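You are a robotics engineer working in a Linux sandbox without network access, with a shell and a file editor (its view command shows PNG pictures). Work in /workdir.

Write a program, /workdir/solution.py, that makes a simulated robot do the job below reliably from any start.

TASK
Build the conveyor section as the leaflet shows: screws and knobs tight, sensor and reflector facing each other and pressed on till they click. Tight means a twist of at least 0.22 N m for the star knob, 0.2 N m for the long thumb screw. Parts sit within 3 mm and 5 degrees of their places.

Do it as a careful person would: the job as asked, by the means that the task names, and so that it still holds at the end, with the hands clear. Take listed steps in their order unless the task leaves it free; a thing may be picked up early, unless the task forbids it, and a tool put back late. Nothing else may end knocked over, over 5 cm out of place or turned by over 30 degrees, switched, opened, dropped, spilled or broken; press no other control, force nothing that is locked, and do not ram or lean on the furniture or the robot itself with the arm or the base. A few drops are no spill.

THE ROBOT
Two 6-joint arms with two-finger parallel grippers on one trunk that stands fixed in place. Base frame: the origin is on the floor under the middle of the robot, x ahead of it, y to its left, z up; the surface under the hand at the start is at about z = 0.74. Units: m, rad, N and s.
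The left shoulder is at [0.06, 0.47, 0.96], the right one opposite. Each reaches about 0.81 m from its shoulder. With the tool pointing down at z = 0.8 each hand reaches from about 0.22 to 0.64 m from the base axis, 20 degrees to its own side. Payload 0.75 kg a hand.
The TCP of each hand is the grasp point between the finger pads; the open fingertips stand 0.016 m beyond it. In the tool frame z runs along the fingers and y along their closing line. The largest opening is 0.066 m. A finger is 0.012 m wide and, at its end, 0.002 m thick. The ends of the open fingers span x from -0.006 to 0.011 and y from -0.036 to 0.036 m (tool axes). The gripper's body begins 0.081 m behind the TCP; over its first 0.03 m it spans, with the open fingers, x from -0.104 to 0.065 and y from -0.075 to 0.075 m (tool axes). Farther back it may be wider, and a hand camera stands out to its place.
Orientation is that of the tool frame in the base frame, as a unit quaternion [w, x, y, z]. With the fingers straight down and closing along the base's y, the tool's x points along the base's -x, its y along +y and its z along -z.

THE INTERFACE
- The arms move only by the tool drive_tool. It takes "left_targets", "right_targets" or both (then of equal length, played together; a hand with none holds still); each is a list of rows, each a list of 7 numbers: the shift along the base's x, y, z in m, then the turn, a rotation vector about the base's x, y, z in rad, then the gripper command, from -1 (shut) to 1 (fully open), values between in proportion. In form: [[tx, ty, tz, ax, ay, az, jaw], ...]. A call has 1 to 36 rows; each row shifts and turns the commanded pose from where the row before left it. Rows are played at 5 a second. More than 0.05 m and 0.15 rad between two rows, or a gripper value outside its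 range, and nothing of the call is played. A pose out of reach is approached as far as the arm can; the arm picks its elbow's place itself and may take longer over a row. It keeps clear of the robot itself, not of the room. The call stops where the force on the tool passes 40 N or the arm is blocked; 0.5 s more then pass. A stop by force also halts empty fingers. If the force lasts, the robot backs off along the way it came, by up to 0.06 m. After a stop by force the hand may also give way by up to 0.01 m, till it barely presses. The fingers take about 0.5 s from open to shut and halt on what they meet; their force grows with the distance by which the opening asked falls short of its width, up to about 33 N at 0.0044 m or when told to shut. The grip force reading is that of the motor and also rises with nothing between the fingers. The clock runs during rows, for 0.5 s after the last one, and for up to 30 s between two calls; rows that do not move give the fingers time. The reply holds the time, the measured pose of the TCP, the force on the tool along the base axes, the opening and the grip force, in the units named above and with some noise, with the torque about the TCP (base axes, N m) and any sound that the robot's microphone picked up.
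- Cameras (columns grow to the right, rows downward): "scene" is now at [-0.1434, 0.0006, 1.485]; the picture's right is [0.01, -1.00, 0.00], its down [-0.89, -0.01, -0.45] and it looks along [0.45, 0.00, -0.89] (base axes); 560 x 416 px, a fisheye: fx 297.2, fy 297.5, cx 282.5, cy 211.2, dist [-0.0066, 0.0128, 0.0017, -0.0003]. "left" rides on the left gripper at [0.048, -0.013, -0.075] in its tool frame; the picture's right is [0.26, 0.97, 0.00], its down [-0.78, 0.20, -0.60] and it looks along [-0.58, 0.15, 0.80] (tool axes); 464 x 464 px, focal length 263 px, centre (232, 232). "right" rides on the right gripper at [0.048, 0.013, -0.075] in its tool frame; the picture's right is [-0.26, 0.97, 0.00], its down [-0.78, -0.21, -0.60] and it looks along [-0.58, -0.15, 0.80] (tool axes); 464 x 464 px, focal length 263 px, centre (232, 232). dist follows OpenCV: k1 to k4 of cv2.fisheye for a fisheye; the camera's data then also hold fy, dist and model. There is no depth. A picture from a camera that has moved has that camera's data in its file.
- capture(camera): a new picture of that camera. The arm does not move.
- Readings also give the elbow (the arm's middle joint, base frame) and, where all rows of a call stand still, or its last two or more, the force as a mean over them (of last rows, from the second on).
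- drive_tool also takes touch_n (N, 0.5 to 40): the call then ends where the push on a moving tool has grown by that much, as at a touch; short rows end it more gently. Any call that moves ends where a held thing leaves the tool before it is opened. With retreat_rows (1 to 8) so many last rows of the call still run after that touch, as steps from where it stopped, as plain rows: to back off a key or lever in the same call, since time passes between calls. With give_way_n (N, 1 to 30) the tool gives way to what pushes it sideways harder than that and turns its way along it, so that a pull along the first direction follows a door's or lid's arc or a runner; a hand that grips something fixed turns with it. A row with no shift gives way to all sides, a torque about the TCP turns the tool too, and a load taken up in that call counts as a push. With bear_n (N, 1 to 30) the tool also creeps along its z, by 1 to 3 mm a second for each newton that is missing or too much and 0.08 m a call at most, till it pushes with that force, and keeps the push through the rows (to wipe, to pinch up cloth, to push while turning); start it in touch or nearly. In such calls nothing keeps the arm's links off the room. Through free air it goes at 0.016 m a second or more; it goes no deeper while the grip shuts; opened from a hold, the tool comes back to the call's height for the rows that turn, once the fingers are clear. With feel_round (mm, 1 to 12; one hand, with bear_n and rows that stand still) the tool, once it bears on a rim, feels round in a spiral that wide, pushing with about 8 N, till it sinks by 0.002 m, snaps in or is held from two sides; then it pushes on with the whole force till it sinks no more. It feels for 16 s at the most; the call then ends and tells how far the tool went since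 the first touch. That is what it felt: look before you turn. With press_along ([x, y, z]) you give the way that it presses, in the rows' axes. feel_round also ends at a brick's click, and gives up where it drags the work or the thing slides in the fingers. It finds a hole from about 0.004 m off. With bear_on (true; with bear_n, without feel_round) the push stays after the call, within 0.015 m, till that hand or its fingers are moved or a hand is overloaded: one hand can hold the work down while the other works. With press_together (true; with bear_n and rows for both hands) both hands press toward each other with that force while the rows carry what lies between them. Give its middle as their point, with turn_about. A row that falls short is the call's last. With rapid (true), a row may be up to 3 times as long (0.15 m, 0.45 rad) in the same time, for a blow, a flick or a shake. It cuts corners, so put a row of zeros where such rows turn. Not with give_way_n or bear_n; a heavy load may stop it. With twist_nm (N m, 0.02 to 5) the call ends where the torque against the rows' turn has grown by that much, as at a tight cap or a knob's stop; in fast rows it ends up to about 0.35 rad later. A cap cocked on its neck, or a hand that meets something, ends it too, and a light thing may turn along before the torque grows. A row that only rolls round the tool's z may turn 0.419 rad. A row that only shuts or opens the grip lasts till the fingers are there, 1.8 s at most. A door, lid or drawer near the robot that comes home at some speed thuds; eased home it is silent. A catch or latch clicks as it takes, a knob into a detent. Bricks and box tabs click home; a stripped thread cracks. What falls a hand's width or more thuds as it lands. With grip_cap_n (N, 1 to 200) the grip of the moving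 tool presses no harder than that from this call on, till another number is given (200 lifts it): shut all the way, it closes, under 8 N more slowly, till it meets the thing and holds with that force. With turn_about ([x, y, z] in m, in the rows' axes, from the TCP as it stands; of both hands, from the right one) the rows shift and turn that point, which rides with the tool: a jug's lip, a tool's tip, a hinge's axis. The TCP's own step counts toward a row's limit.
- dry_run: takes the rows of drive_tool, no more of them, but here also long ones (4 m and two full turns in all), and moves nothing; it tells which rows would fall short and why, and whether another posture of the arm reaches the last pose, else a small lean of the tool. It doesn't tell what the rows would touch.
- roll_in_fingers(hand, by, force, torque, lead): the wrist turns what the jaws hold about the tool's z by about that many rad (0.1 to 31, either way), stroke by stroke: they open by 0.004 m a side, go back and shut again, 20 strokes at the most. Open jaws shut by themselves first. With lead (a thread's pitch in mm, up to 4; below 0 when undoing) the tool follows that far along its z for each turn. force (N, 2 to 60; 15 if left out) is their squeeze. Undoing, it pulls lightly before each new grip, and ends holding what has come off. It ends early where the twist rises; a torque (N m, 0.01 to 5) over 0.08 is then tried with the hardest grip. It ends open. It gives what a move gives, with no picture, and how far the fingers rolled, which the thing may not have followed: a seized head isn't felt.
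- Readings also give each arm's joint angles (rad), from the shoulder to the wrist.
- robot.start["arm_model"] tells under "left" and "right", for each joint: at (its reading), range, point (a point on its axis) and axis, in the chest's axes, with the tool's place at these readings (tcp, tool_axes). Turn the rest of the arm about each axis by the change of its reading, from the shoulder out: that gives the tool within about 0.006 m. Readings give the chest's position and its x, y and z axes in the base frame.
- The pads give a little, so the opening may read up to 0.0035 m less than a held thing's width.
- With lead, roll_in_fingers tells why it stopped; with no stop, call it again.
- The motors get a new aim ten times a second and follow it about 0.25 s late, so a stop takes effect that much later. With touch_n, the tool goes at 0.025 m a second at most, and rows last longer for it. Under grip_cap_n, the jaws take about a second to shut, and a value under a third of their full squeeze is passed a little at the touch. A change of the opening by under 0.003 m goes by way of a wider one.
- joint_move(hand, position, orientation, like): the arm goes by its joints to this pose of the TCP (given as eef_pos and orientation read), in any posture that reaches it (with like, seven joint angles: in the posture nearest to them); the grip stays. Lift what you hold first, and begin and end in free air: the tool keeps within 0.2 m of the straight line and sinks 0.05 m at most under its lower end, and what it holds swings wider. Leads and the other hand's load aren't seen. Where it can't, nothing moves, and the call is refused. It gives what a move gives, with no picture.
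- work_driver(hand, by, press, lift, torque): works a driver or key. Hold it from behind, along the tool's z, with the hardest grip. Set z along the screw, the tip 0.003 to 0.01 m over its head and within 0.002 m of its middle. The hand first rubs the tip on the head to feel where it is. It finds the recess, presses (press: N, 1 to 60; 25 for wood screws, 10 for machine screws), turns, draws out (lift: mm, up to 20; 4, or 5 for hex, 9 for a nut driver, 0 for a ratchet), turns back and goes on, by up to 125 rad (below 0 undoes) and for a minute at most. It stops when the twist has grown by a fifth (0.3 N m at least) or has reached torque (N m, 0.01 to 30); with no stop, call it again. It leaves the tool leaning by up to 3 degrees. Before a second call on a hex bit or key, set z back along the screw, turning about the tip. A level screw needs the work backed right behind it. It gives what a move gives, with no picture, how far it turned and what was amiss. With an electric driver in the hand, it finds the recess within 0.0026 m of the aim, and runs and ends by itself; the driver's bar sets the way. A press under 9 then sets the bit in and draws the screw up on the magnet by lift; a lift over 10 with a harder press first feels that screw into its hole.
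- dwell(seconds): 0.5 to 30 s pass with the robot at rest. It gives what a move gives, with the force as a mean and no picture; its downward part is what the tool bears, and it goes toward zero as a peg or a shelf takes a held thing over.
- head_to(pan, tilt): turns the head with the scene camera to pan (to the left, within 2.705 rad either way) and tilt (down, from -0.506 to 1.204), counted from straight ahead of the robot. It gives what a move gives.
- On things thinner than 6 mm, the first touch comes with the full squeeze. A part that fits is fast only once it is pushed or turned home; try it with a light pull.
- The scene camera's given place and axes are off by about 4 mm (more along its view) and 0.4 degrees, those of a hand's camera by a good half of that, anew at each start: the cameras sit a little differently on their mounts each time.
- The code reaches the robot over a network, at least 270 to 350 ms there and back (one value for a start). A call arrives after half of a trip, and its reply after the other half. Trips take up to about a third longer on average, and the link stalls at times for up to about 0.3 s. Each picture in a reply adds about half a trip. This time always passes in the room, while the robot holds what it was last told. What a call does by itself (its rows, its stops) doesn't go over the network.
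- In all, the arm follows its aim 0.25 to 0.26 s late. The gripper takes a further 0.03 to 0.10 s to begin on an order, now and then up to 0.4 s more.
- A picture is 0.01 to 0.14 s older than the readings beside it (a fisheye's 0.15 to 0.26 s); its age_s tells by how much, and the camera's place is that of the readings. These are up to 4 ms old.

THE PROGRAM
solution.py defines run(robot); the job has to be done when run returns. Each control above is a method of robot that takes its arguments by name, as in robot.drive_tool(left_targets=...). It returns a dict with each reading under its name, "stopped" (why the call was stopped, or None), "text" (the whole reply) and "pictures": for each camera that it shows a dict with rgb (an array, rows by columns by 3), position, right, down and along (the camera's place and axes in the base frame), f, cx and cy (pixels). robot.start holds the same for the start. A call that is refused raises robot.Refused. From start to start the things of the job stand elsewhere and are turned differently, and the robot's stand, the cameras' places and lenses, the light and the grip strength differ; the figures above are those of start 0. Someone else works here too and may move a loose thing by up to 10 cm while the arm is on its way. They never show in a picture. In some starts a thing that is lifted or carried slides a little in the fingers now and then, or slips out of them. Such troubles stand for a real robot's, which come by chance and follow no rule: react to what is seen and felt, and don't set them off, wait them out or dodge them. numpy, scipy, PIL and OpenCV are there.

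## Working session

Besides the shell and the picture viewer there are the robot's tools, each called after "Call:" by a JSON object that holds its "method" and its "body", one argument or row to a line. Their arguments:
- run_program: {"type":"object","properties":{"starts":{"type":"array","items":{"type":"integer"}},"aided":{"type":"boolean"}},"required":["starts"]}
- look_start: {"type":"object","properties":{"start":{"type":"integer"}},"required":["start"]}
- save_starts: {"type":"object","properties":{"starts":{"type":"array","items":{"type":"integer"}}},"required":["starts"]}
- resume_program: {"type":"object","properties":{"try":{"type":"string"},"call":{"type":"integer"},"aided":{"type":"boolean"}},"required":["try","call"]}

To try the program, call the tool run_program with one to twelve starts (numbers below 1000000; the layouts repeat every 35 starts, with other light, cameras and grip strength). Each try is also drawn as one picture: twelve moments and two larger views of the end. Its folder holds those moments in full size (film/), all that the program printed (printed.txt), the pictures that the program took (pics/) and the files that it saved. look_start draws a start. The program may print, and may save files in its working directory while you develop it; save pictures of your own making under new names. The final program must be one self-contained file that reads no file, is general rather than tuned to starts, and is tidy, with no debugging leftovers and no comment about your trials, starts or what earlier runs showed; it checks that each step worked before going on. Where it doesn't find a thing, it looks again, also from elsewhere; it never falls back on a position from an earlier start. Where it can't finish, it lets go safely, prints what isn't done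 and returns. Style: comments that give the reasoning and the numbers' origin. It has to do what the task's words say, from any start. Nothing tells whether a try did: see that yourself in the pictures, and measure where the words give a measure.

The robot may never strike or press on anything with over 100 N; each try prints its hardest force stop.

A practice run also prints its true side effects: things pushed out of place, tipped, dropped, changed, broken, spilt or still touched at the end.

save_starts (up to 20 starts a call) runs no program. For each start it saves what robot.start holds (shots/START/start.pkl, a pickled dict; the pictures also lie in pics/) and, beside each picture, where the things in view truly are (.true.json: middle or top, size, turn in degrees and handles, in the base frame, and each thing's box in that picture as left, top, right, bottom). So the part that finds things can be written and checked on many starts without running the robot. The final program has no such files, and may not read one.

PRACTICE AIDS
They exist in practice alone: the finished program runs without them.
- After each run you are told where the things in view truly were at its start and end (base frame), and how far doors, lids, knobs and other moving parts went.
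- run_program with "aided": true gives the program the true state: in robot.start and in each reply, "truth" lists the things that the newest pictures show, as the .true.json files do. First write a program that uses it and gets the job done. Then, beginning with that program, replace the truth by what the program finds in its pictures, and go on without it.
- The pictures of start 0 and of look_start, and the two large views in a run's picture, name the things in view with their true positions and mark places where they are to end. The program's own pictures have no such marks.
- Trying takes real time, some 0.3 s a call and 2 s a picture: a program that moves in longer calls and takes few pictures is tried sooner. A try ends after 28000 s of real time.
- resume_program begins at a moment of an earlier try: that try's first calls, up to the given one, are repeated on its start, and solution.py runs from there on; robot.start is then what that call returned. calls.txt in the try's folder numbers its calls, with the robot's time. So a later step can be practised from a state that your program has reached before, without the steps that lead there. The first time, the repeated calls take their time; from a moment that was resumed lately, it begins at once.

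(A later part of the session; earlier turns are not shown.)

```bash
cd /workdir; cat src/p5*.py
```

```text
# ---------------------------------------------------------------- the arms

OPEN = 0.066
PLANAR = [0, 1, 5]  # the parts of a nudge that keep a thing flat on the table
UNEXPLAINED = np.linalg.inv(spread(0.4, (0.25, 0.25, 0.1)))  # what is left of a frame sighting after calibration


class Trouble(Exception):
    """A step has failed; its caller tries again or reports it."""


def finger_lines(width):
    """The straight edges of both fingers in the tool frame, fitted to hand-camera pictures at six openings."""
    s = Shape(3)
    for m in (-1, 1):
        y = width / MM / 2 + 0.12
        s.path((8.3, m * y, 15.9), (-1.9, m * y, 15.9), (-25.3, m * (y + 6.4), -50))
        s.path((8.3, m * (y + 1), 15.9), (15.25, m * (y + 17.5), -20))
    return s


def finger_solids(width):
    """Corner points (tool frame) of each finger's wedge and of the block that carries it."""
    wedge = [(8.3, 0, 15.9), (-1.9, 0, 15.9), (8.3, 1, 15.9), (-30, 7.7, -63), (21, 31, -50), (21, 5, -50), (-30, 40, -63)]
    block = [(x, y, z) for y in (6, 48) for x, z in ((20, -41), (28, -47), (33, -54), (33, -60), (20, -66), (-12, -70))]
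    return [(np.array(corners) * MM + (0, width / 2, 0)) * (1, m, 1) for m in (-1, 1) for corners in (wedge, block)]


class Arm:
    """One arm. Its joints read a few degrees off, sag and stick; this class takes and gives true poses."""

    def __init__(self, rig, side):
        self.rig, self.side = rig, side
        self.offset = np.zeros(6)  # true joint angles less their readings
        m = SIGN[side]
        self.told_shoulder = np.array([0.06, 0.47 * m, 0.96])
        self.shoulder = self.told_shoulder.copy()  # where it must be for the true joint angles to fit
        self.told_mount = at(47.7, -12.67 * m, -75.25, rot(EZ * (90 - 14.866 * m) * DEG) @ rot(EX * -36.664 * DEG))
        self.mount = self.told_mount  # the camera's true pose in the tool frame
        self.mount_score = 0.4
        self.aim = None  # the joint angles that the commanded pose stands for
        self.jaw = 1.0
        self.thing = None  # the part that it holds
        self.held = self.gripped = None  # that part's pose in the tool frame: as last seen, and as first gripped
        self.origin = None  # where it was taken from
        self.grip_width = 0.0
        self.keenness = 0.6  # the score that a true fit reaches with this camera in this light
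        self.trim = np.zeros((6, 2))  # per joint: corrections to the modelled sag and friction
        self.trim_spread = np.tile(np.diag([4e-3, 2e-3]) ** 2, (6, 1, 1))

    # -- what is read

    def reading(self, name):
        return np.array(self.rig.last[f"{self.side}_{name}"], float)

    def told_joints(self):
        """Joint readings, sharpened with the TCP reading, which has one more decimal."""
        m = -SIGN[self.side]
        q = self.reading("joint angles")[[0, 1, 3, 4, 5, 6]] * (m, 1, 1, m, 1, m)
        T, J = forward(self.told_shoulder, q)
        w, x, y, z = self.reading("orientation")
        told = pose(Rotation.from_quat([x, y, z, w]).as_matrix(), self.reading("eef_pos"))
        scale = np.repeat([1 / 5e-5, 1 / 6e-4], 3)
        A = np.vstack([J * scale[:, None], np.eye(6) / 4e-4])
        return q + np.linalg.lstsq(A, np.r_[gap(told, T) * scale, np.zeros(6)], rcond=None)[0]

    def joints(self):
        return self.told_joints() + self.offset

    def tool(self):
        return forward(self.shoulder, self.joints())[0]

    def stretch(self, T):
        """Distance from shoulder to wrist; the straight arm has 0.606 m."""
        return norm(T[:3, 3] - HAND * T[:3, 2] - self.shoulder)

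    def azimuth(self, point):
        return math.atan2(point[1] - self.shoulder[1], point[0] - self.shoulder[0])

    def width(self):
        return float(self.reading("gripper_width"))

    def look(self):
        view = View(self.rig.call("capture", camera=self.side)["pictures"][self.side])
        view.told_joints = inverse(self.told_shoulder, view.T @ inv(self.told_mount))
        view.side, view.width = self.side, self.width()
        self.place_view(view)
        for solid in finger_solids(view.width):
            corners = view.pixels(carry(view.tool, solid)).clip(-2000, 2500)
            cv2.fillConvexPoly(view.blind, cv2.convexHull(corners.astype(np.int32)), 1)
        view.blind = cv2.dilate(view.blind, np.ones((7, 7), np.uint8))
        return view

    def place_view(self, view):
        view.tool = forward(self.shoulder, view.told_joints + self.offset)[0]
        view.T = view.tool @ self.mount

    def find_mount(self, view):
        """Finds how the camera sits on the hand from where the fingers appear in its picture."""
        lines, blind = finger_lines(view.width), view.blind
        view.blind, view.T = np.zeros_like(blind), self.told_mount
        grid = np.arange(-3, 3.1, 0.75) * MM
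        slides = np.array([(x, y, z) for x in grid for y in grid for z in grid[::2] * 1.3])
        best = slides[np.argmax(view.agreement(lines.points + slides[:, None], lines.tangents))]
        eye = self.told_mount[:3, 3]
        lines.points = lines.points - eye  # so that the fit turns about the camera
        found = fit(view, lines, pose(p=eye + best), spread(1.7, 0.2), pose(p=eye), (5, 3, 2, 1.5, 1.0, 1.0))
        if found.score > self.mount_score:
            self.mount, self.mount_score = inv(found.T @ pose(p=-eye)) @ self.told_mount, found.score
        view.blind = blind
        self.place_view(view)

    # -- moving

    def lag(self, q, way):
        """How far the aim must lie beyond q for the joints to get there going this way (-1 to 1 each).
        Sag and friction are from slow to-and-fro moves at three reaches."""
        T = forward(self.shoulder, q)[0]
        out = norm((T[:3, 3] - 0.12 * T[:3, 2] - self.shoulder)[:2])
        sag = np.array([0, -0.041 * out, -0.0085, 0, 0, 0])
        friction = np.array([0.002 + 0.007 * out, 0.029 * out, 0.0085, 0.0015, 0.001, 0.0035])
        return sag + self.trim[:, 0] + way * (friction + self.trim[:, 1])

    def learn_lag(self, before, way):
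        """A Kalman step on the trims from where the joints came to rest in free air."""
        q = self.told_joints()
        way = np.where(np.abs(q - before) > 0.002, np.where(np.abs(way) == 1, way, np.sign(q - before)), way)
        surprise = self.aim - q - self.lag(q + self.offset, way)
        self.trim_spread += np.diag([0.7e-3, 0.2e-3]) ** 2
        for j in np.flatnonzero(np.abs(way) == 1):
            h = np.array([1, way[j]])
            gain = self.trim_spread[j] @ h / (h @ self.trim_spread[j] @ h + 0.003 ** 2)
            self.trim[j] += gain * np.clip(surprise[j], -0.02, 0.02)
            self.trim_spread[j] -= np.outer(gain, h @ self.trim_spread[j])

    def reset_aim(self, q=None):
        """In free air: makes the commanded pose known again, by a joint move to about where the arm is."""
        q = self.joints() if q is None else q
        self.aim = q - self.offset + self.lag(q, 0)
        T = forward(self.told_shoulder, self.aim)[0]
        x, y, z, w = Rotation.from_matrix(T[:3, :3]).as_quat()
        m = -SIGN[self.side]
        like = np.insert(self.aim * (m, 1, 1, m, 1, m), 2, 0)
        self.rig.call("joint_move", hand=self.side, position=T[:3, 3].tolist(), orientation=[w, x, y, z],
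                      like=like.tolist())

    def rows(self, path):
        """Rows that lead through these true joint angles, with sag and friction allowed for."""
        rows, last, way = [], self.joints(), np.zeros(6)
        for q in path:
            # A joint that need not move is aimed at the middle of its friction, where it stays put.
            moving = np.abs(q - last) > 0.0012
            way = np.where(moving, np.sign(q - last), way)
            last = np.where(moving, q, last)
            aim = q - self.offset + self.lag(q, way)
            step = gap(forward(self.told_shoulder, aim)[0], forward(self.told_shoulder, self.aim)[0])
            count = math.ceil(max(norm(step[:3]) / 0.049, norm(step[3:]) / 0.147, 1))
            rows += [[*(step / count).tolist(), self.jaw]] * count
            self.aim = aim
        return rows, way

    def play(self, rows, **options):
        """Plays rows and tells why they were stopped, if they were."""
        for k in range(0, len(rows), 36):
            stopped = self.rig.call("drive_tool", **{self.side + "_targets": rows[k:k + 36]}, **options)["stopped"]
            if stopped:
                self.aim = self.told_joints()
                if self.thing and "left the tool" in stopped:
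                    raise Trouble(f"the {self.thing.name} slipped out of the fingers")
                return stopped
        return None

    def follow(self, path, free=True, **options):
        before = self.told_joints()
        rows, way = self.rows(path)
        stopped = self.play(rows, **options)
        if free and not stopped:
            self.learn_lag(before, way)
        return stopped

    def line(self, start, goal, speed):
        """Joint angles along a straight line of the tool, easing in and out."""
        d = gap(goal, start)
        count = math.ceil(max(norm(d[:3]) / (speed * 0.2), norm(d[3:]) / 0.1, 1))
        return [inverse(self.shoulder, nudged(start, d * s)) for s in ease(count)]

    def move(self, goal, speed=0.12, **options):
        return self.follow(self.line(self.tool(), goal, speed), **options)

    def settle(self, goal, within=0.8 * MM, tries=4):
        """Corrects a short way until the TCP reads close to the goal."""
        for _ in range(tries):
            error = gap(goal, self.tool())
            if norm(error[:3]) < within and norm(error[3:]) < 0.5 * DEG:
                break
            self.move(goal)

    def route(self, goal, height):
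        """Joint angles that lead up to a height, across by the joints (so within their ranges), and down."""
        start = self.tool()
        over = [raised(T, max(height - T[2, 3], 0)) for T in (start, goal)]
        a, b = (inverse(self.shoulder, T) for T in over)
        count = math.ceil(max(norm(over[1][:3, 3] - over[0][:3, 3]) / 0.04, np.abs(b - a).max() / 0.125, 1))
        across = []
        for s in ease(count):
            q = a + (b - a) * s
            T = forward(self.shoulder, q)[0]
            short = over[0][2, 3] * (1 - s) + over[1][2, 3] * s - T[2, 3]
            across.append(inverse(self.shoulder, raised(T, short)) if short > 0 else q)
        up, down = (self.line(A, B, 0.15) if abs(A[2, 3] - B[2, 3]) > 0.003 else [] for A, B in ((start, over[0]), (over[1], goal)))
        return up, across, down

    def set_jaws(self, width):
        """The opening that the fingers take during the next rows."""
        self.jaw = float(np.clip(2 * width / OPEN - 1, -1, 1))

    def grip(self, width):
        self.set_jaws(width)
        self.play([[0] * 6 + [self.jaw]])
        return self.width()

    def holds(self):
        """A grip that has gone slack is given a moment, to see whether the fingers close on the part again."""
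        if self.thing and self.reading("finger_force") < 8:
            self.rig.call("dwell", seconds=1.0)
        return self.thing is not None and self.width() > self.grip_width - 0.005

    def roll(self, to, step=0.42, **options):
        """Turns the last joint alone to this angle."""
        turn = to - self.offset[5] - self.aim[5]
        count = max(1, math.ceil(abs(turn) / step))
        axis = forward(self.told_shoulder, self.aim)[0][:3, 2]
        self.aim = self.aim + np.eye(6)[5] * turn
        return self.play([[0, 0, 0, *(axis * turn / count).tolist(), self.jaw]] * count, rapid=step > 0.147, **options)

    def twist(self):
        return float(self.reading("ft_torque") @ self.tool()[:3, 2])


def ease(count):
    """Shares of a move at the end of each row: full rows in the middle, shorter ones at both ends."""
    steps = np.ones(count) if count < 3 else np.r_[0.5, np.ones(count - 1), 0.4, 0.1]
    return np.cumsum(steps) / steps.sum()


class Rig:
    """Both arms, and a least-squares estimate of their errors from all sightings of the frame.
    Each arm has nine unknowns (six joint offsets and its shoulder's place); the frame has three
    for each spell in which it stood still."""

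    def __init__(self, robot):
        self.robot, self.last = robot, robot.start
        self.arms = {side: Arm(self, side) for side in SIGN}
        self.spells, self.sightings = [], []
        self.doubt = None
        self.heard = ""  # all sounds since this was last cleared

    def call(self, name, **arguments):
        try:
            reply = getattr(self.robot, name)(**arguments)
        except self.robot.Refused as refusal:
            raise Trouble(f"a move was refused ({refusal})") from None
        self.last = {**self.last, **reply}
        self.heard += f" {reply.get('heard') or ''}"
        return reply

    @property
    def frame(self):
        return self.spells[-1]["pose"]

    def frame_moved(self, shift, turn, to=None):
        """Begins a new spell: the frame is now within these deviations of the given pose, or of its last."""
        self.spells.append(dict(pose=self.frame if to is None else to, expected=to,
                                weight=np.diag(np.array([shift, shift, turn]) ** -2)))
        self.solve()

    def effects(self, arm, told_joints, spell):
        """The camera's pose, and how the unknowns nudge the frame as seen by it against its estimate."""
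        tool, J = forward(arm.shoulder, told_joints + arm.offset)
        lever = np.eye(6)
        lever[:3, 3:] = np.cross(np.eye(3), self.spells[spell]["pose"][:3, 3] - tool[:3, 3]).T
        H, k = np.zeros((6, 18 + 3 * len(self.spells))), 9 * (arm.side == "right")
        H[:, k:k + 9] = np.c_[lever @ J, np.eye(6, 3)]
        H[PLANAR, 18 + 3 * spell + np.arange(3)] = -1
        return tool @ arm.mount, H

    def frame_prior(self, view):
        H = self.effects(self.arms[view.side], view.told_joints, len(self.spells) - 1)[1]
        return np.linalg.inv(H @ self.doubt @ H.T + UNEXPLAINED)

    def absorb(self, view, found):
        weight = found.sureness @ np.linalg.inv(np.eye(6) + UNEXPLAINED @ found.sureness)
        self.sightings.append((self.arms[view.side], view.told_joints, len(self.spells) - 1,
                               inv(view.T) @ found.T, weight))
        self.solve()
        self.arms[view.side].place_view(view)

    def solve(self):
        unknowns = np.eye(18 + 3 * len(self.spells))
        for _ in range(4):
            terms = []  # (residual, its derivative by the unknowns, weight)
            for k, arm in zip((0, 9), self.arms.values()):
                # Seen in practice: the wrist joints read off by degrees, the others by under one,
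                # and in front of the shoulder the TCP still lies within a few millimetres of its reading.
                terms.append((arm.offset, unknowns[k:k + 6], np.diag((np.array([1, 0.6, 0.7, 3, 3, 3]) * DEG) ** -2)))
                ahead = pose(DOWN, (0.45, arm.told_shoulder[1], 0.8))
                T, J = forward(arm.shoulder, inverse(arm.told_shoulder, ahead) + arm.offset)
                terms.append((gap(T, ahead)[:3], np.c_[J[:3], np.eye(3)] @ unknowns[k:k + 9], np.eye(3) / 0.005 ** 2))
            for k, spell in enumerate(self.spells):
                H, expected = unknowns[18 + 3 * k:21 + 3 * k], spell["expected"]
                if expected is None:
                    H, expected = H - unknowns[15 + 3 * k:18 + 3 * k], self.spells[k - 1]["pose"]
                terms.append((gap(spell["pose"], expected)[PLANAR], H, spell["weight"]))
            for arm, told_joints, k, seen, weight in self.sightings:
                camera, H = self.effects(arm, told_joints, k)
                terms.append((gap(camera @ seen, self.spells[k]["pose"]), H, weight))
            self.doubt = np.linalg.inv(sum(H.T @ W @ H for _, H, W in terms))
            step = -self.doubt @ sum(H.T @ W @ r for r, H, W in terms)
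            for k, arm in zip((0, 9), self.arms.values()):
                arm.offset, arm.shoulder = arm.offset + step[k:k + 6], arm.shoulder + step[k + 6:k + 9]
            for spell, (x, y, turn) in zip(self.spells, step[18:].reshape(-1, 3)):
                spell["pose"] = nudged(spell["pose"], np.array([x, y, 0, 0, 0, turn]))
            if np.abs(step).max() < 2e-4:
                break
```

```bash
cd /workdir; cat src/p6*.py
```

```text
# ---------------------------------------------------------------- moving about and looking

SPARE = 0.012  # how much wider than a part the fingers come down


@lru_cache(maxsize=None)
def hand_points(width_mm):
    """Points on the fingers, and a coarser grid on the gripper's body and camera, in the tool frame."""
    fingers = []
    for m in (-1, 1):
        for z in np.arange(16, -64, -5.0):
            back = 16 - z
            for x, y in ((8.3 + 0.25 * back, 0), (8.3 + 0.2 * back, 1 + 0.46 * back),
                         (-2 - 0.36 * back, 0.1 * back), (-2 - 0.3 * back, 1 + 0.46 * back)):
                fingers.append((x, m * (width_mm / 2 + y), z))
        fingers += [(x, m * (width_mm / 2 + y), z) for y in (8, 20, 33, 46) for x, z in ((22, -43), (33, -56))]
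    xs, ys = np.linspace(-104, 65, 13), np.linspace(-75, 75, 11)
    body = [(x, y, z) for x in xs for y in ys for z in (-81, -110, -140)
            if z == -81 or x in xs[[0, -1]] or y in ys[[0, -1]]]
    body += [(x, y, -68) for x in (38, 52) for y in (-30, -15, 0, 15, 30)]
    return np.array(fingers) * MM, np.array(body) * MM


def clearance(points, solids, least=0.02):
    """The least distance of the points from the table and the solids (shape, pose), up to a limit."""
    least = min(points[:, 2].min() - TABLE, least)
    for shape, T in solids:
        local = carry(inv(T), points)
        near = ((local > shape.bounds[0] - least) & (local < shape.bounds[1] + least)).all(1)
        if near.any():
            least = min(least, shape.distance(local[near]).min())
    return least


def hand_clearance(T, width, solids):
    """How far the hand at T stays from the solids; its body has to keep 6 mm more than its fingers."""
    fingers, body = hand_points(round(width / MM))
    return min(clearance(carry(T, fingers), solids), clearance(carry(T, body), solids, 0.026) - 0.006)


def viewpoint(arm, point, distance, yaw=0.0, lean=0.0, tip=0.0):
    """A tool pose that shows the point above the fingers in the picture. The tool leans away
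    from the shoulder at least by lean, and further if it cannot reach otherwise."""
    for lean in np.arange(lean, 60 * DEG, 3 * DEG):
        R = rot(EZ * arm.azimuth(point)) @ rot(EY * -lean) @ rot(EX * tip) @ rot(EZ * yaw) @ DOWN
        sight = unit([-0.27, 0.1 * SIGN[arm.side], 1])
        T = pose(R, point - R @ (sight * distance + arm.mount[:3, 3]))
        if arm.stretch(T) < 0.585:
            break
    return T


class Bench:
    """What is known of the things on the table, and the looking that keeps it true."""

    def __init__(self, rig):
        self.rig, self.arms, self.things = rig, list(rig.arms.values()), []
        self.busy = None  # the arm that is out over the table
        self.head_fix = np.eye(4)  # takes what the head's camera sees to where the hands find it
        self.top = None  # the cells of the bench's top

    def solids(self, without=None):
        for thing in self.things:
            if thing.seat is not None:
                thing.T = self.rig.frame @ thing.seat
        frame = [(FRAME, self.rig.frame)] if self.rig.spells else []
        return frame + [(t.shape, t.T) for t in self.things if t is not without]

    def nearest_arm(self, point):
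        return min(self.arms, key=lambda arm: norm(arm.shoulder - point) - 0.03 * (arm is self.busy))

    def go(self, arm, goal):
        """Takes the hand to a pose by the lowest way that clears everything, with what it holds."""
        solids = self.solids(arm.thing)
        points = np.vstack(hand_points(round(max(arm.width(), (arm.jaw + 1) / 2 * OPEN) / MM)))
        if arm.thing:
            points = np.vstack([points, carry(arm.held, arm.thing.shape.skin)])
        for height in np.arange(min(arm.tool()[2, 3], goal[2, 3]), 1.1, 0.012):
            up, across, down = arm.route(goal, height)
            first = up[-1] if up else arm.joints()
            # The rows cut corners and the arm trails them, so the middle of a long way needs more room than its ends.
            steps = [(a + b) / 2 for a, b in zip([first] + across, across)] + across
            poses = [forward(arm.shoulder, q)[0] for q in steps]
            room = [min(0.018, 0.002 + 0.3 * min(norm(T[:3, 3] - E[:3, 3]) for E in (arm.tool(), goal))) for T in poses]
            if all(clearance(carry(T, points), solids) > need for T, need in zip(poses, room)):
                break
        else:
            raise Trouble(f"the {arm.side} arm found no clear way")
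        stopped = arm.follow(up + across + down)
        if stopped:
            raise Trouble(f"the {arm.side} arm was stopped on its way ({stopped})")

    def park(self, arm):
        self.go(arm, pose(rot(EZ * 0.5 * SIGN[arm.side]) @ DOWN, (0.3, 0.6 * SIGN[arm.side], 1.0)))

    def use(self, arm):
        """Only one arm is out over the table at a time."""
        if self.busy not in (None, arm):
            self.park(self.busy)
        self.busy = arm

    def look(self, arm, without=None):
        view = arm.look()
        view.screens = self.solids(without)
        return view

    def look_at(self, kind, T, distance, arm=None, yaw=0.0):
        """A hand picture of a place. Long parts get to lie across the picture, where the fingers hide none of them."""
        centre = carry(T, kind.shape.middle)
        arm = arm or self.nearest_arm(centre)
        if kind in (RAIL, ROLLER, STOP):
            yaw += np.clip(wrap(2 * (heading(T) - arm.azimuth(centre)) + math.pi * (kind is not STOP)) / 2, -1.1, 1.1)
        self.use(arm)
        if not arm.thing:
            arm.set_jaws(OPEN)
        self.go(arm, viewpoint(arm, centre, distance, yaw))
        return self.look(arm)

    def overview(self, pan=0.0, tilt=0.85):
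        """The whole bench from the head, with the arms out of the way."""
        self.use(None)
        self.rig.call("head_to", pan=pan, tilt=tilt)
        self.rig.call("dwell", seconds=0.5)
        view = View(self.rig.call("capture", camera="scene")["pictures"]["scene"])
        view.T = self.head_fix @ view.T
        return Overview(view)

    # -- the frame

    def find_frame(self):
        """Finds the leaflet, which is in the way of the hands, and the frame."""
        for pan, tilt in ((0, 0.85), (0.25, 1.0), (-0.25, 0.7)):
            sight = self.overview(pan, tilt)
            leaflet = sight.find_large(LEAFLET, 0.77, range(-40, 41, 2))
            if leaflet.score > 0.5:  # true fits score over 0.6
                self.things = [t for t in self.things if t.kind is not LEAFLET] + [Thing(LEAFLET, leaflet.T)]
                sight.view.blind |= sight.silhouette(LEAFLET.shape, leaflet.T)
            frame = sight.find_large(BASE, 0.48, range(0, 360, 3))
            self.rig.note("scene frame", sight.view, frame, Thing(BASE, frame.T))
            if frame.score > 0.38:  # true fits score over 0.45, false ones about 0.3
                self.rig.frame_moved(0.01, 0.02, flat(*frame.T[:2, 3], heading(frame.T)))
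                return
        raise Trouble("the frame was not found")

    def sight_frame(self, view, least=None):
        """Finds the frame in a hand picture and feeds it to the filter. Gives its pose as seen, or None."""
        rig = self.rig
        prior = rig.frame_prior(view)
        deviation = np.sqrt(np.diag(np.linalg.inv(prior)))
        if deviation[3:5].max() > 0.7 * DEG:
            starts = search_aim(view, FRAME, rig.frame)
        elif deviation[:2].max() > 2.5 * MM:
            starts = search(view, FRAME, rig.frame, 2.5 * deviation[:2].max(), np.linspace(-2.5, 2.5, 9) * deviation[5])
        else:
            starts = [rig.frame]
        fits = [fit(view, FRAME, T, prior, rig.frame, (8, 6, 4, 3, 2, 1.5, 1.5)) for T in starts]
        found = max(fits, key=lambda f: f.score, default=Fit(None))
        rig.note("frame", view, found, None)
        view.frame_score = found.score
        if found.count < 40 and deviation[:2].max() < 2.5 * MM:  # it is all but hidden, and was seen a moment ago
            return rig.frame
        if found.count < 40 or found.score < (least or 0.65 * rig.arms[view.side].keenness):
            return None
        seen = inv(view.T) @ found.T
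        rig.absorb(view, found)
        return view.T @ seen

    def calibrate(self, arm):
        """Looks at the frame from several sides, which shows how far each joint reads off."""
        self.use(arm)
        scores = []
        for yaw, lean, tip, distance in ((0, 15, 0, 0.32), (-55, 25, 15, 0.27), (55, 5, -15, 0.27), (0, 0, 0, 0.22),
                                         (30, 25, 0, 0.3), (-30, 10, 0, 0.3), (0, 30, 0, 0.35)):
            self.go(arm, viewpoint(arm, carry(self.rig.frame, (0, 0, 0.04)), distance, yaw * DEG, lean * DEG, tip * DEG))
            view = self.look(arm)
            arm.find_mount(view)
            if self.sight_frame(view, 0.44) is not None:  # true fits score 0.48 to 0.85
                scores.append(view.frame_score)
            if len(scores) == 4:
                arm.keenness = np.mean(scores)
                return
        raise Trouble(f"the {arm.side} hand camera could not make out the frame")

    def check_frame(self):
        """Looks at the frame from above; if it is not where it was, from the head and then again."""
        for _ in range(2):
            if self.sight_frame(self.look_at(BASE, self.rig.frame, 0.26, self.busy)) is not None:
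                return
            self.find_frame()
        raise Trouble("the frame could not be made out")

    # -- the loose parts

    def missing(self, kind):
        return STOCK[kind][0] - sum(t.kind is kind for t in self.things)

    def take_stock(self, view, strictness=1.2):
        """Notes the missing parts that a hand picture shows whole: the large ones first, and the best fits first."""
        sight = Overview(view, self.top)
        sight.account_for(view.screens)
        self.rig.note("stock", view, Fit(None), None)
        near = grown(self.top, 5) & (np.linalg.norm(level(GRID, 0) - view.T[:3, 3], axis=2) < 0.48)
        for large in (True, False):
            finds = [(kind, found) for kind in STOCK if self.missing(kind) and (kind.shape.size > 0.1) == large
                     for found in sight.find(kind, self.missing(kind) + 2, near)]
            while finds:
                merits = [sight.merit(kind, found) / STOCK[kind][1] * (self.missing(kind) > 0) for kind, found in finds]
                kind, found = finds.pop(np.argmax(merits))
                say("   merit %.2f" % max(merits), kind.name, carry(found.T, kind.shape.middle)[:2], "score %.2f" % found.score)
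                if max(merits) < strictness:
                    break
                self.things.append(Thing(kind, found.T))
                sight.account_for([(kind.shape, found.T)])
                view.screens = view.screens + [(kind.shape, found.T)]

    def seek(self, kinds):
        """Looks closely wherever the head sees something that might be a missing part. What is still missing
        is sought again from other sides, all over the bench, and less and less strictly."""
        for yaw, strictness in ((0.0, 1.5), (0.8, 1.2), (-0.8, 0.85)):
            if not any(self.missing(kind) for kind in kinds):
                break
            sight = self.overview()
            self.top = sight.bench
            reach = np.min([np.linalg.norm(GRID - arm.shoulder[:2], axis=2) for arm in self.arms], 0) < 0.8
            for kind in kinds:
                sight.account_for(self.solids())
                for guess in sight.guesses(kind, 2 * STOCK[kind][0] + 3, grown(self.top, 5) & reach):
                    sight.account_for(self.solids())
                    if self.missing(kind) and sight.tint(kind, guess) > 0.15:
                        say("guess", kind.name, guess[:2, 3], "%.2f" % sight.tint(kind, guess))
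                        self.take_stock(self.look_at(kind, guess, 0.22 + 0.45 * kind.shape.size, yaw=yaw), strictness)
            for y, x in product((-0.5, -0.3, -0.1, 0.1, 0.3, 0.5), (0.33, 0.48, 0.63)) if yaw > 0 else ():
                if any(self.missing(kind) for kind in kinds if kind is not BLOCK):
                    say("sweep", x, y, [k.name for k in kinds if self.missing(k)])
                    self.take_stock(self.look_at(KNOB, flat(x, y), 0.33), strictness)

    def locate(self, view, thing, span, turns):
        """Fits a lying part near where it is thought to be; tells whether it is there."""
        if thing.kind is ROLLER and thing.seat is not None:  # its slot tells more than its shiny sides
            seen = self.sight_frame(view)
            thing.T = (self.rig.frame if seen is None else seen) @ thing.seat
            fits = [fit(view, thing.shape, thing.T, spread(0.7, 0.3), reaches=(3, 2, 1.5, 1.5))]
        else:
            fits = [fit(view, thing.shape, T, thing.kind.freedom(span), reaches=(4, 3, 2, 1.5, 1.5))
                    for rest in thing.kind.rests(thing.T) for T in search(view, thing.shape, rest, span, turns, 6)]
        found = max(fits, key=lambda f: f.score, default=Fit(None))
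        self.rig.note(thing.name, view, found, thing)
        if found.score < 0.5 * self.rig.arms[view.side].keenness:
            return False
        thing.T = found.T
        if thing.seat is not None:
            thing.seat = inv(self.rig.frame) @ found.T
        return True

    def inspect(self, thing, arm=None):
        """Looks at a part from above, to learn just how it lies. If it is gone, looks round the place for it."""
        view = self.look_at(thing.kind, thing.T, 0.17 + 0.3 * thing.shape.size, arm)
        turns = np.arange(0, 360 / thing.kind.turns, 8) if thing.kind.turns != 2 else np.arange(-6, 7, 2)
        if not self.locate(view, thing, 0.012, turns * DEG):
            self.lose(thing)

    def lose(self, thing):
        self.things.remove(thing)
        self.take_stock(self.look_at(KNOB, flat(*thing.centre[:2]), 0.36))
        raise Trouble(f"the {thing.name} is no longer where it was")

    def blocked(self):
        """The cells that are off the bench or taken by things that are not known, such as the rollers' rack."""
        sight = self.overview()
        sight.account_for(self.solids(), 3)
        return sight.blocked()

    def free_places(self, thing, kept_clear):
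        """Poses in which a part would lie on free bench, each with a cost that is higher if it is cramped."""
        kind, places = thing.kind, []
        free = ~(self.blocked() | cells_under(self.solids(thing)) | kept_clear)
        for yaw in np.arange(0, 180, {RAIL: 10, KNOB: 180, STOP: 30}.get(kind, 45)) * DEG:
            fits, roomy = (overlap(free, grown(footprint(kind, yaw), cells))[::3, ::3] > 0.999 for cells in (5, 7))
            for half in (0, math.pi)[:1 + (kind.turns == 1)]:
                T = kind.lying(0, 0, yaw + half)
                places += [(0.1 * (not wide), shifted(T, (*point, 0))) for point, wide in zip(GRID[::3, ::3][fits], roomy[fits])]
        return places
```

```bash
cd /workdir; cat src/p7*.py
```

```text
# ---------------------------------------------------------------- picking and placing

# approach: the tool's pose in the frame of the part as it lies; opening: of the fingers as they come down.
Way = namedtuple("Way", "cost approach opening")
Plan = namedtuple("Plan", "cost arm grasp approach opening")
Origin = namedtuple("Origin", "tool part on_frame")


def strain(arm, T):
    """How awkward a tool pose is for the arm, or None if it cannot take it."""
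    reach = arm.stretch(T)
    if not 0.22 < reach < 0.598:
        return None
    q = inverse(arm.shoulder, T)
    if (q < JOINT_LOW + 0.15).any() or (q > JOINT_HIGH - 0.15).any() or abs(q[3]) > 1.9 or q[4] < 0.25:
        return None
    return (angle_between(T[:3, 2], -EZ) / 0.6) ** 2 + (max(reach - 0.57, 0) / 0.025) ** 2 + (q[5] / 4) ** 2


def easiest(arm, options, solids, limit=np.inf):
    """Of options (tool pose, opening, cost) the easiest that the hand can come down to, as (cost, index), or None."""
    ranked = []
    for k, (T, _, extra) in enumerate(options):
        low = strain(arm, T) if extra + (angle_between(T[:3, 2], -EZ) / 0.6) ** 2 < limit else None
        high = None if low is None else strain(arm, raised(T, 0.035))
        if high is not None:
            ranked.append((max(low, high) + extra, k))
    best = None
    for cost, k in sorted(ranked):
        if cost < limit:
            T, opening, _ = options[k]
            room = hand_clearance(T, opening, solids)
            if room > 1.5 * MM:
                room = min([room] + [hand_clearance(raised(T, up), opening, solids) for up in (0.012, 0.025, 0.04)])
            cost += max(0.0, 1 - room / 0.005)
            if room > 1.5 * MM and cost < limit:
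                limit, best = cost, (cost, k)
    return best


def approaches(kind, T, grasp):
    """The ways to come at a lying part for a grasp, as options for easiest(). Far out, or beside something,
    the hand may have to come askew; the closing fingers then swivel the part on the table."""
    if kind is ROLLER:
        T = righted(kind, T)
    axis, rolls = {ROLLER: (EX, range(-36, 37, 6)), SCREW: (EZ, range(-36, 37, 6)), RAIL: (EX, range(-24, 25, 12)),
                   KNOB: (EZ, range(0, 360, 24))}.get(kind, (EZ, [0]))
    pads, options = carry(T @ grasp.tool, PAD), []
    for roll, skew in product(rolls, grasp.skews):
        tool = T @ pose(rot(axis * roll * DEG)) @ grasp.tool
        if kind is RAIL:
            tool = shifted(tool, pads - carry(tool, PAD))
        tool = swivelled(tool, carry(tool, PAD), EZ * skew * DEG)
        for spare in (SPARE, 0.007):
            opening = min(grasp.width + spare + abs(skew) * 0.55 * MM, OPEN)
            tips = carry(tool, [(x, m * (opening / 2 + MM), 0.016) for x in (-0.002, 0.008) for m in (-1, 1)])
            lift = np.clip(TABLE + 0.003 - tips[:, 2].min(), 0, 0.003)  # a shallower grip keeps the tips off the table
            cost = (abs(skew) + abs(roll) * (kind is RAIL)) / 10 + 0.7 * (spare < SPARE) + 200 * lift
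            options.append((raised(tool, lift), opening, cost))
    return options


class Station:
    """A pose at which a part is to be taken up or put down, and the easiest ways for the hands to be there."""

    def __init__(self, kind, T, solids, taking):
        self.kind, self.T, self.taking, self.known = kind, T, taking, {}
        self.solids = solids + [(kind.shape, T)] * taking

    def way(self, arm, grasp, limit):
        tried, way = self.known.get((arm, id(grasp)), (0, None))
        if way is None and limit > tried and norm(self.T[:2, 3] - arm.shoulder[:2]) < 0.82:
            options = (approaches(self.kind, self.T, grasp) if self.taking else
                       [(G @ grasp.tool, grasp.width + SPARE, 0) for G in self.kind.alike(self.T)])
            if choice := easiest(arm, options, self.solids, limit):
                way = Way(choice[0], inv(self.T) @ options[choice[1]][0], options[choice[1]][1])
            self.known[arm, id(grasp)] = limit, way
        return way if way and way.cost < limit else None


class Hands(Bench):
    """The picking up, carrying and setting down of parts."""

    def station(self, thing, T=None, taking=False):
        """Where a part now lies, to take it from, or else the given pose."""
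        solids = self.solids(thing)
        return Station(thing.kind, thing.T if T is None else T, solids, taking or T is None)

    def plan(self, start, goal, upright=False, limit=20.0):
        """The easiest way to take a part from one station to another in one grip, or None."""
        best = None
        ends = sorted((start, goal), key=lambda s: -len(s.known))  # what is known already is asked first
        for arm, grasp in product(self.arms, start.kind.grasps):
            if (upright and grasp.lean) or max(norm(s.T[:2, 3] - arm.shoulder[:2]) for s in ends) > 0.82:
                continue
            one = ends[0].way(arm, grasp, limit - grasp.cost)
            other = one and ends[1].way(arm, grasp, limit - grasp.cost - one.cost)
            if other:
                limit = one.cost + other.cost + grasp.cost
                best = Plan(limit, arm, grasp, *(one if ends[0] is start else other)[1:])
        return best

    def pick(self, thing, plan):
        arm, grasp = plan.arm, plan.grasp
        self.use(arm)
        arm.set_jaws(plan.opening)
        top = carry(thing.T, thing.shape.skin)[:, 2].max()
        rise = top + 0.008 - carry(thing.T @ plan.approach, hand_points(round(plan.opening / MM))[0])[:, 2].min()
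        self.go(arm, raised(thing.T @ plan.approach, rise))
        if not self.locate(self.look(arm, thing), thing, 0.003, [0]):
            self.lose(thing)
        goal = thing.T @ plan.approach
        arm.settle(raised(goal, rise))
        if arm.move(goal, speed=0.05):
            raise Trouble(f"the fingers met something on the way down to the {thing.name}")
        arm.settle(goal, 1.5 * MM, 1)
        held = inv(arm.tool()) @ goal @ inv(grasp.tool)
        between_pads = carry(inv(arm.tool()) @ thing.T @ grasp.tool, PAD) * (1, 0, 1)  # they centre it
        held = shifted(held, between_pads - carry(held @ grasp.tool, PAD))
        reading = arm.grip(0)
        say("  grip %.1f of %.1f" % (reading / MM, grasp.width / MM), mmdeg(gap(arm.tool(), goal)))
        if abs(reading + 0.0015 - grasp.width) > 0.005:
            raise Trouble(f"the grip on the {thing.name} closed to {reading / MM:.0f} mm")
        arm.thing, arm.held, arm.gripped, arm.grip_width = thing, held, held, reading
        arm.origin = Origin(arm.tool(), thing.T, thing.seat is not None)
        thing.seat = None
        arm.move(raised(arm.tool(), 0.02), speed=0.05)
        self.see_held(arm)

    def see_held(self, arm):
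        """Measures how a part sits in the fingers. It stays centred between the pads, but can slide and swing."""
        thing = arm.thing
        view = self.look(arm, thing)
        if not arm.holds():
            raise Trouble(f"the {thing.name} slipped out of the fingers")
        axes, pads, expected = view.tool[:3, :3], carry(view.tool, PAD), view.tool @ arm.gripped
        lever = np.eye(6)
        lever[:3, 3:] = -np.cross(np.eye(3), expected[:3, 3] - pads).T
        tight, loose = (lever.T @ spread(shift, turn, axes) @ lever for shift, turn in
                        (((1, 0.5, 0.4), (0.3, 0.5, 1)), ((4, 0.5, 4), (0.3, 8, 1))))
        found = max((fit(view, thing.shape, T, tight, reaches=(10, 7, 5, 3, 2, 1.5, 1.5))
                     for T in spins(expected, EZ, range(0, 72, 9) if thing.kind is KNOB else [0])), key=lambda f: f.score)
        steps = np.arange(-10, 10.1, 1.25) * MM
        slides = np.array([axes @ (x, 0, z) for x in steps for z in steps])
        starts = []
        for swing in np.arange(-18, 18.1, 1.5) * DEG:
            T = swivelled(found.T, pads, axes[:, 1] * swing)
            points, tangents = view.edges(thing.shape, T)
            if len(points) >= 12:
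                some = slice(None, None, 1 + len(points) // 120)
                scores = view.agreement(points[some] + slides[:, None], tangents[some])
                starts.append((scores.max(), shifted(T, slides[np.argmax(scores)])))
        slid = max((fit(view, thing.shape, T, loose, reaches=(4, 3, 2, 1.5, 1.5))
                    for _, T in sorted(starts, key=lambda s: -s[0])[:4]), key=lambda f: f.score, default=Fit(None))
        thing.T = expected
        say("   slid? %.2f %.2f" % (found.score, slid.score), slid.count, slid.count and mmdeg(gap(inv(view.tool) @ slid.T, arm.gripped)))
        if slid.score > found.score + 0.12 and slid.count > 0.7 * found.count:
            found, arm.gripped = slid, inv(view.tool) @ slid.T
        self.rig.note("held " + thing.name, view, found, thing)
        if found.score > 0.4 * arm.keenness:
            thing.T = found.T
        arm.held = inv(view.tool) @ thing.T
        view.screens = view.screens + [(thing.shape, thing.T)]
        return view

    def best_goal(self, arm, goal):
        """Of the poses that come to the same as the goal, the one that is easiest for the held part."""
        goals = arm.thing.kind.alike(goal)
        options = [(G @ inv(arm.held), arm.grip_width + SPARE, 0) for G in goals]
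        choice = easiest(arm, options, self.solids(arm.thing)) or easiest(arm, options, [])
        if not choice:
            raise Trouble(f"the {arm.thing.name} cannot be brought there as it now sits in the fingers")
        return goals[choice[1]]

    def let_go(self, arm, back=0.04 * EZ):
        """Takes the load off the arm first, or it would spring as the fingers open."""
        arm.reset_aim()
        arm.grip(arm.grip_width + SPARE)
        arm.thing = None
        arm.move(shifted(arm.tool(), back), speed=0.06, free=False)
        arm.reset_aim()

    def set_down(self, arm, tool, goal, on_frame):
        """Lowers the held part, with the tool at about this pose, till it rests as it would at its goal."""
        thing = arm.thing
        self.go(arm, raised(tool, 0.015))
        self.see_held(arm)
        bottom, lowest = (carry(T, thing.shape.skin)[:, 2].min() for T in (goal, tool @ arm.held))
        tool = shifted(tool, np.r_[(carry(goal, thing.shape.middle) - carry(tool @ arm.held, thing.shape.middle))[:2], bottom - lowest])
        arm.settle(raised(tool, 0.006), 1.2 * MM, 2)
        arm.move(raised(tool, -0.004), speed=0.03, free=False)
        say("  set down", mmdeg(gap(arm.tool() @ arm.held, goal)))
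        thing.T = righted(thing.kind, shifted(goal, gap(arm.tool(), tool)[:3] * (1, 1, 0)))
        thing.seat = inv(self.rig.frame) @ thing.T if on_frame else None
        self.let_go(arm)

    def shift(self, thing, places, onward=None):
        """Moves a part to the first of these places (cost, pose) that it can be taken to, and from which
        onward() finds a plan. Tells whether there was one."""
        start, tried = self.station(thing), []
        for _, T in sorted(places, key=lambda p: p[0]):
            if len(tried) < 100 and all(norm(gap(T, other) * (1, 1, 1, 0.08, 0.08, 0.08)) > 0.03 for other in tried):
                tried.append(T)
                plan = self.plan(start, self.station(thing, T))
                if plan and (onward is None or onward(self.station(thing, T, taking=True))):
                    say("shift", thing.name, T[:3, 3], "%.0f" % (heading(T) / DEG), plan.arm.side, "%.2f" % plan.cost, len(tried))
                    self.pick(thing, plan)
                    goal = self.best_goal(plan.arm, T)
                    self.set_down(plan.arm, goal @ inv(plan.arm.held), goal, on_frame=T[2, 3] > TABLE + 0.03)
                    return True
        return False

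    def fetch(self, thing, seat, upright=False):
        """Gets a part into a hand that can bring it to its seat, if need be by way of places in between."""
        arm = None
        for hop in range(3):
            self.inspect(thing, arm)
            goal = self.station(thing, self.rig.frame @ seat)
            plan = self.plan(self.station(thing), goal, upright)
            if plan and (plan.cost < 6 or hop):
                break
            places = [(0, self.rig.frame @ rail.seat @ at(x, 0, 22)) for rail in self.things for x in (-128, -55, 55, 128)
                      if thing.kind is KNOB and rail.kind is RAIL and rail.seat is not None]
            places += self.free_places(thing, swept([self.rig.frame], 0.02))
            giver, taker = (self.nearest_arm(point) for point in (thing.centre, goal.T[:3, 3]))
            shared = [(cost + max(norm(T[:2, 3] - giver.shoulder[:2]), norm(T[:2, 3] - taker.shoulder[:2]) + 0.08 * upright, 0.42)
                       + 0.1 * norm(T[:2, 3] - goal.T[:2, 3]) + 9 * (upright and norm(T[:2, 3] - taker.shoulder[:2]) > 0.59), T)
                      for cost, T in places]
            easy = [(cost + abs(norm(T[:2, 3] - giver.shoulder[:2]) - 0.42), T) for cost, T in places]
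            if self.shift(thing, shared, lambda start: self.plan(start, goal, upright, plan.cost - 1.5 if plan else 12)):
                arm = taker
            elif plan or not self.shift(thing, easy):
                break
        if plan is None:
            raise Trouble(f"neither hand can bring the {thing.name} to its place")
        say("plan", thing.name, plan.arm.side, "%.2f" % plan.cost, plan.grasp.lean, "%.0f" % (plan.opening / MM))
        self.pick(thing, plan)
        return plan.arm

    def recover(self):
        """After a trouble: puts back what is still held, and gets the hand open and clear."""
        arm = self.busy
        if arm is None:
            return
        thing = arm.thing
        arm.reset_aim()
        if arm.holds():
            arm.move(raised(arm.tool(), 0.04), speed=0.06, free=False)
            arm.reset_aim()
            return self.set_down(arm, *arm.origin)
        fell, arm.thing = arm.tool(), None
        arm.grip_width = max(arm.width(), arm.grip_width)
        self.let_go(arm)
        if thing:
            self.things.remove(thing)
            self.take_stock(self.look_at(KNOB, flat(*fell[:2, 3]), 0.36))


def righted(kind, T):
    """The same pose of a round part, turned about its axis to the way it is taken to lie."""
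    if kind in (ROLLER, SCREW):
        return max(spins(T, EX if kind is ROLLER else EZ, range(0, 360, 2)), key=lambda S: S[2, :3] @ kind.rest[2, :3])
    return T


def swept(poses, margin):
    """The cells that the frame covers at any of these poses."""
    cells = np.zeros(GRID.shape[:2], bool)
    for T in poses:
        cells |= (np.abs((GRID - T[:2, 3]) @ T[:2, :2]) < FRAME.bounds[1][:2] + margin).all(2)
    return cells
```

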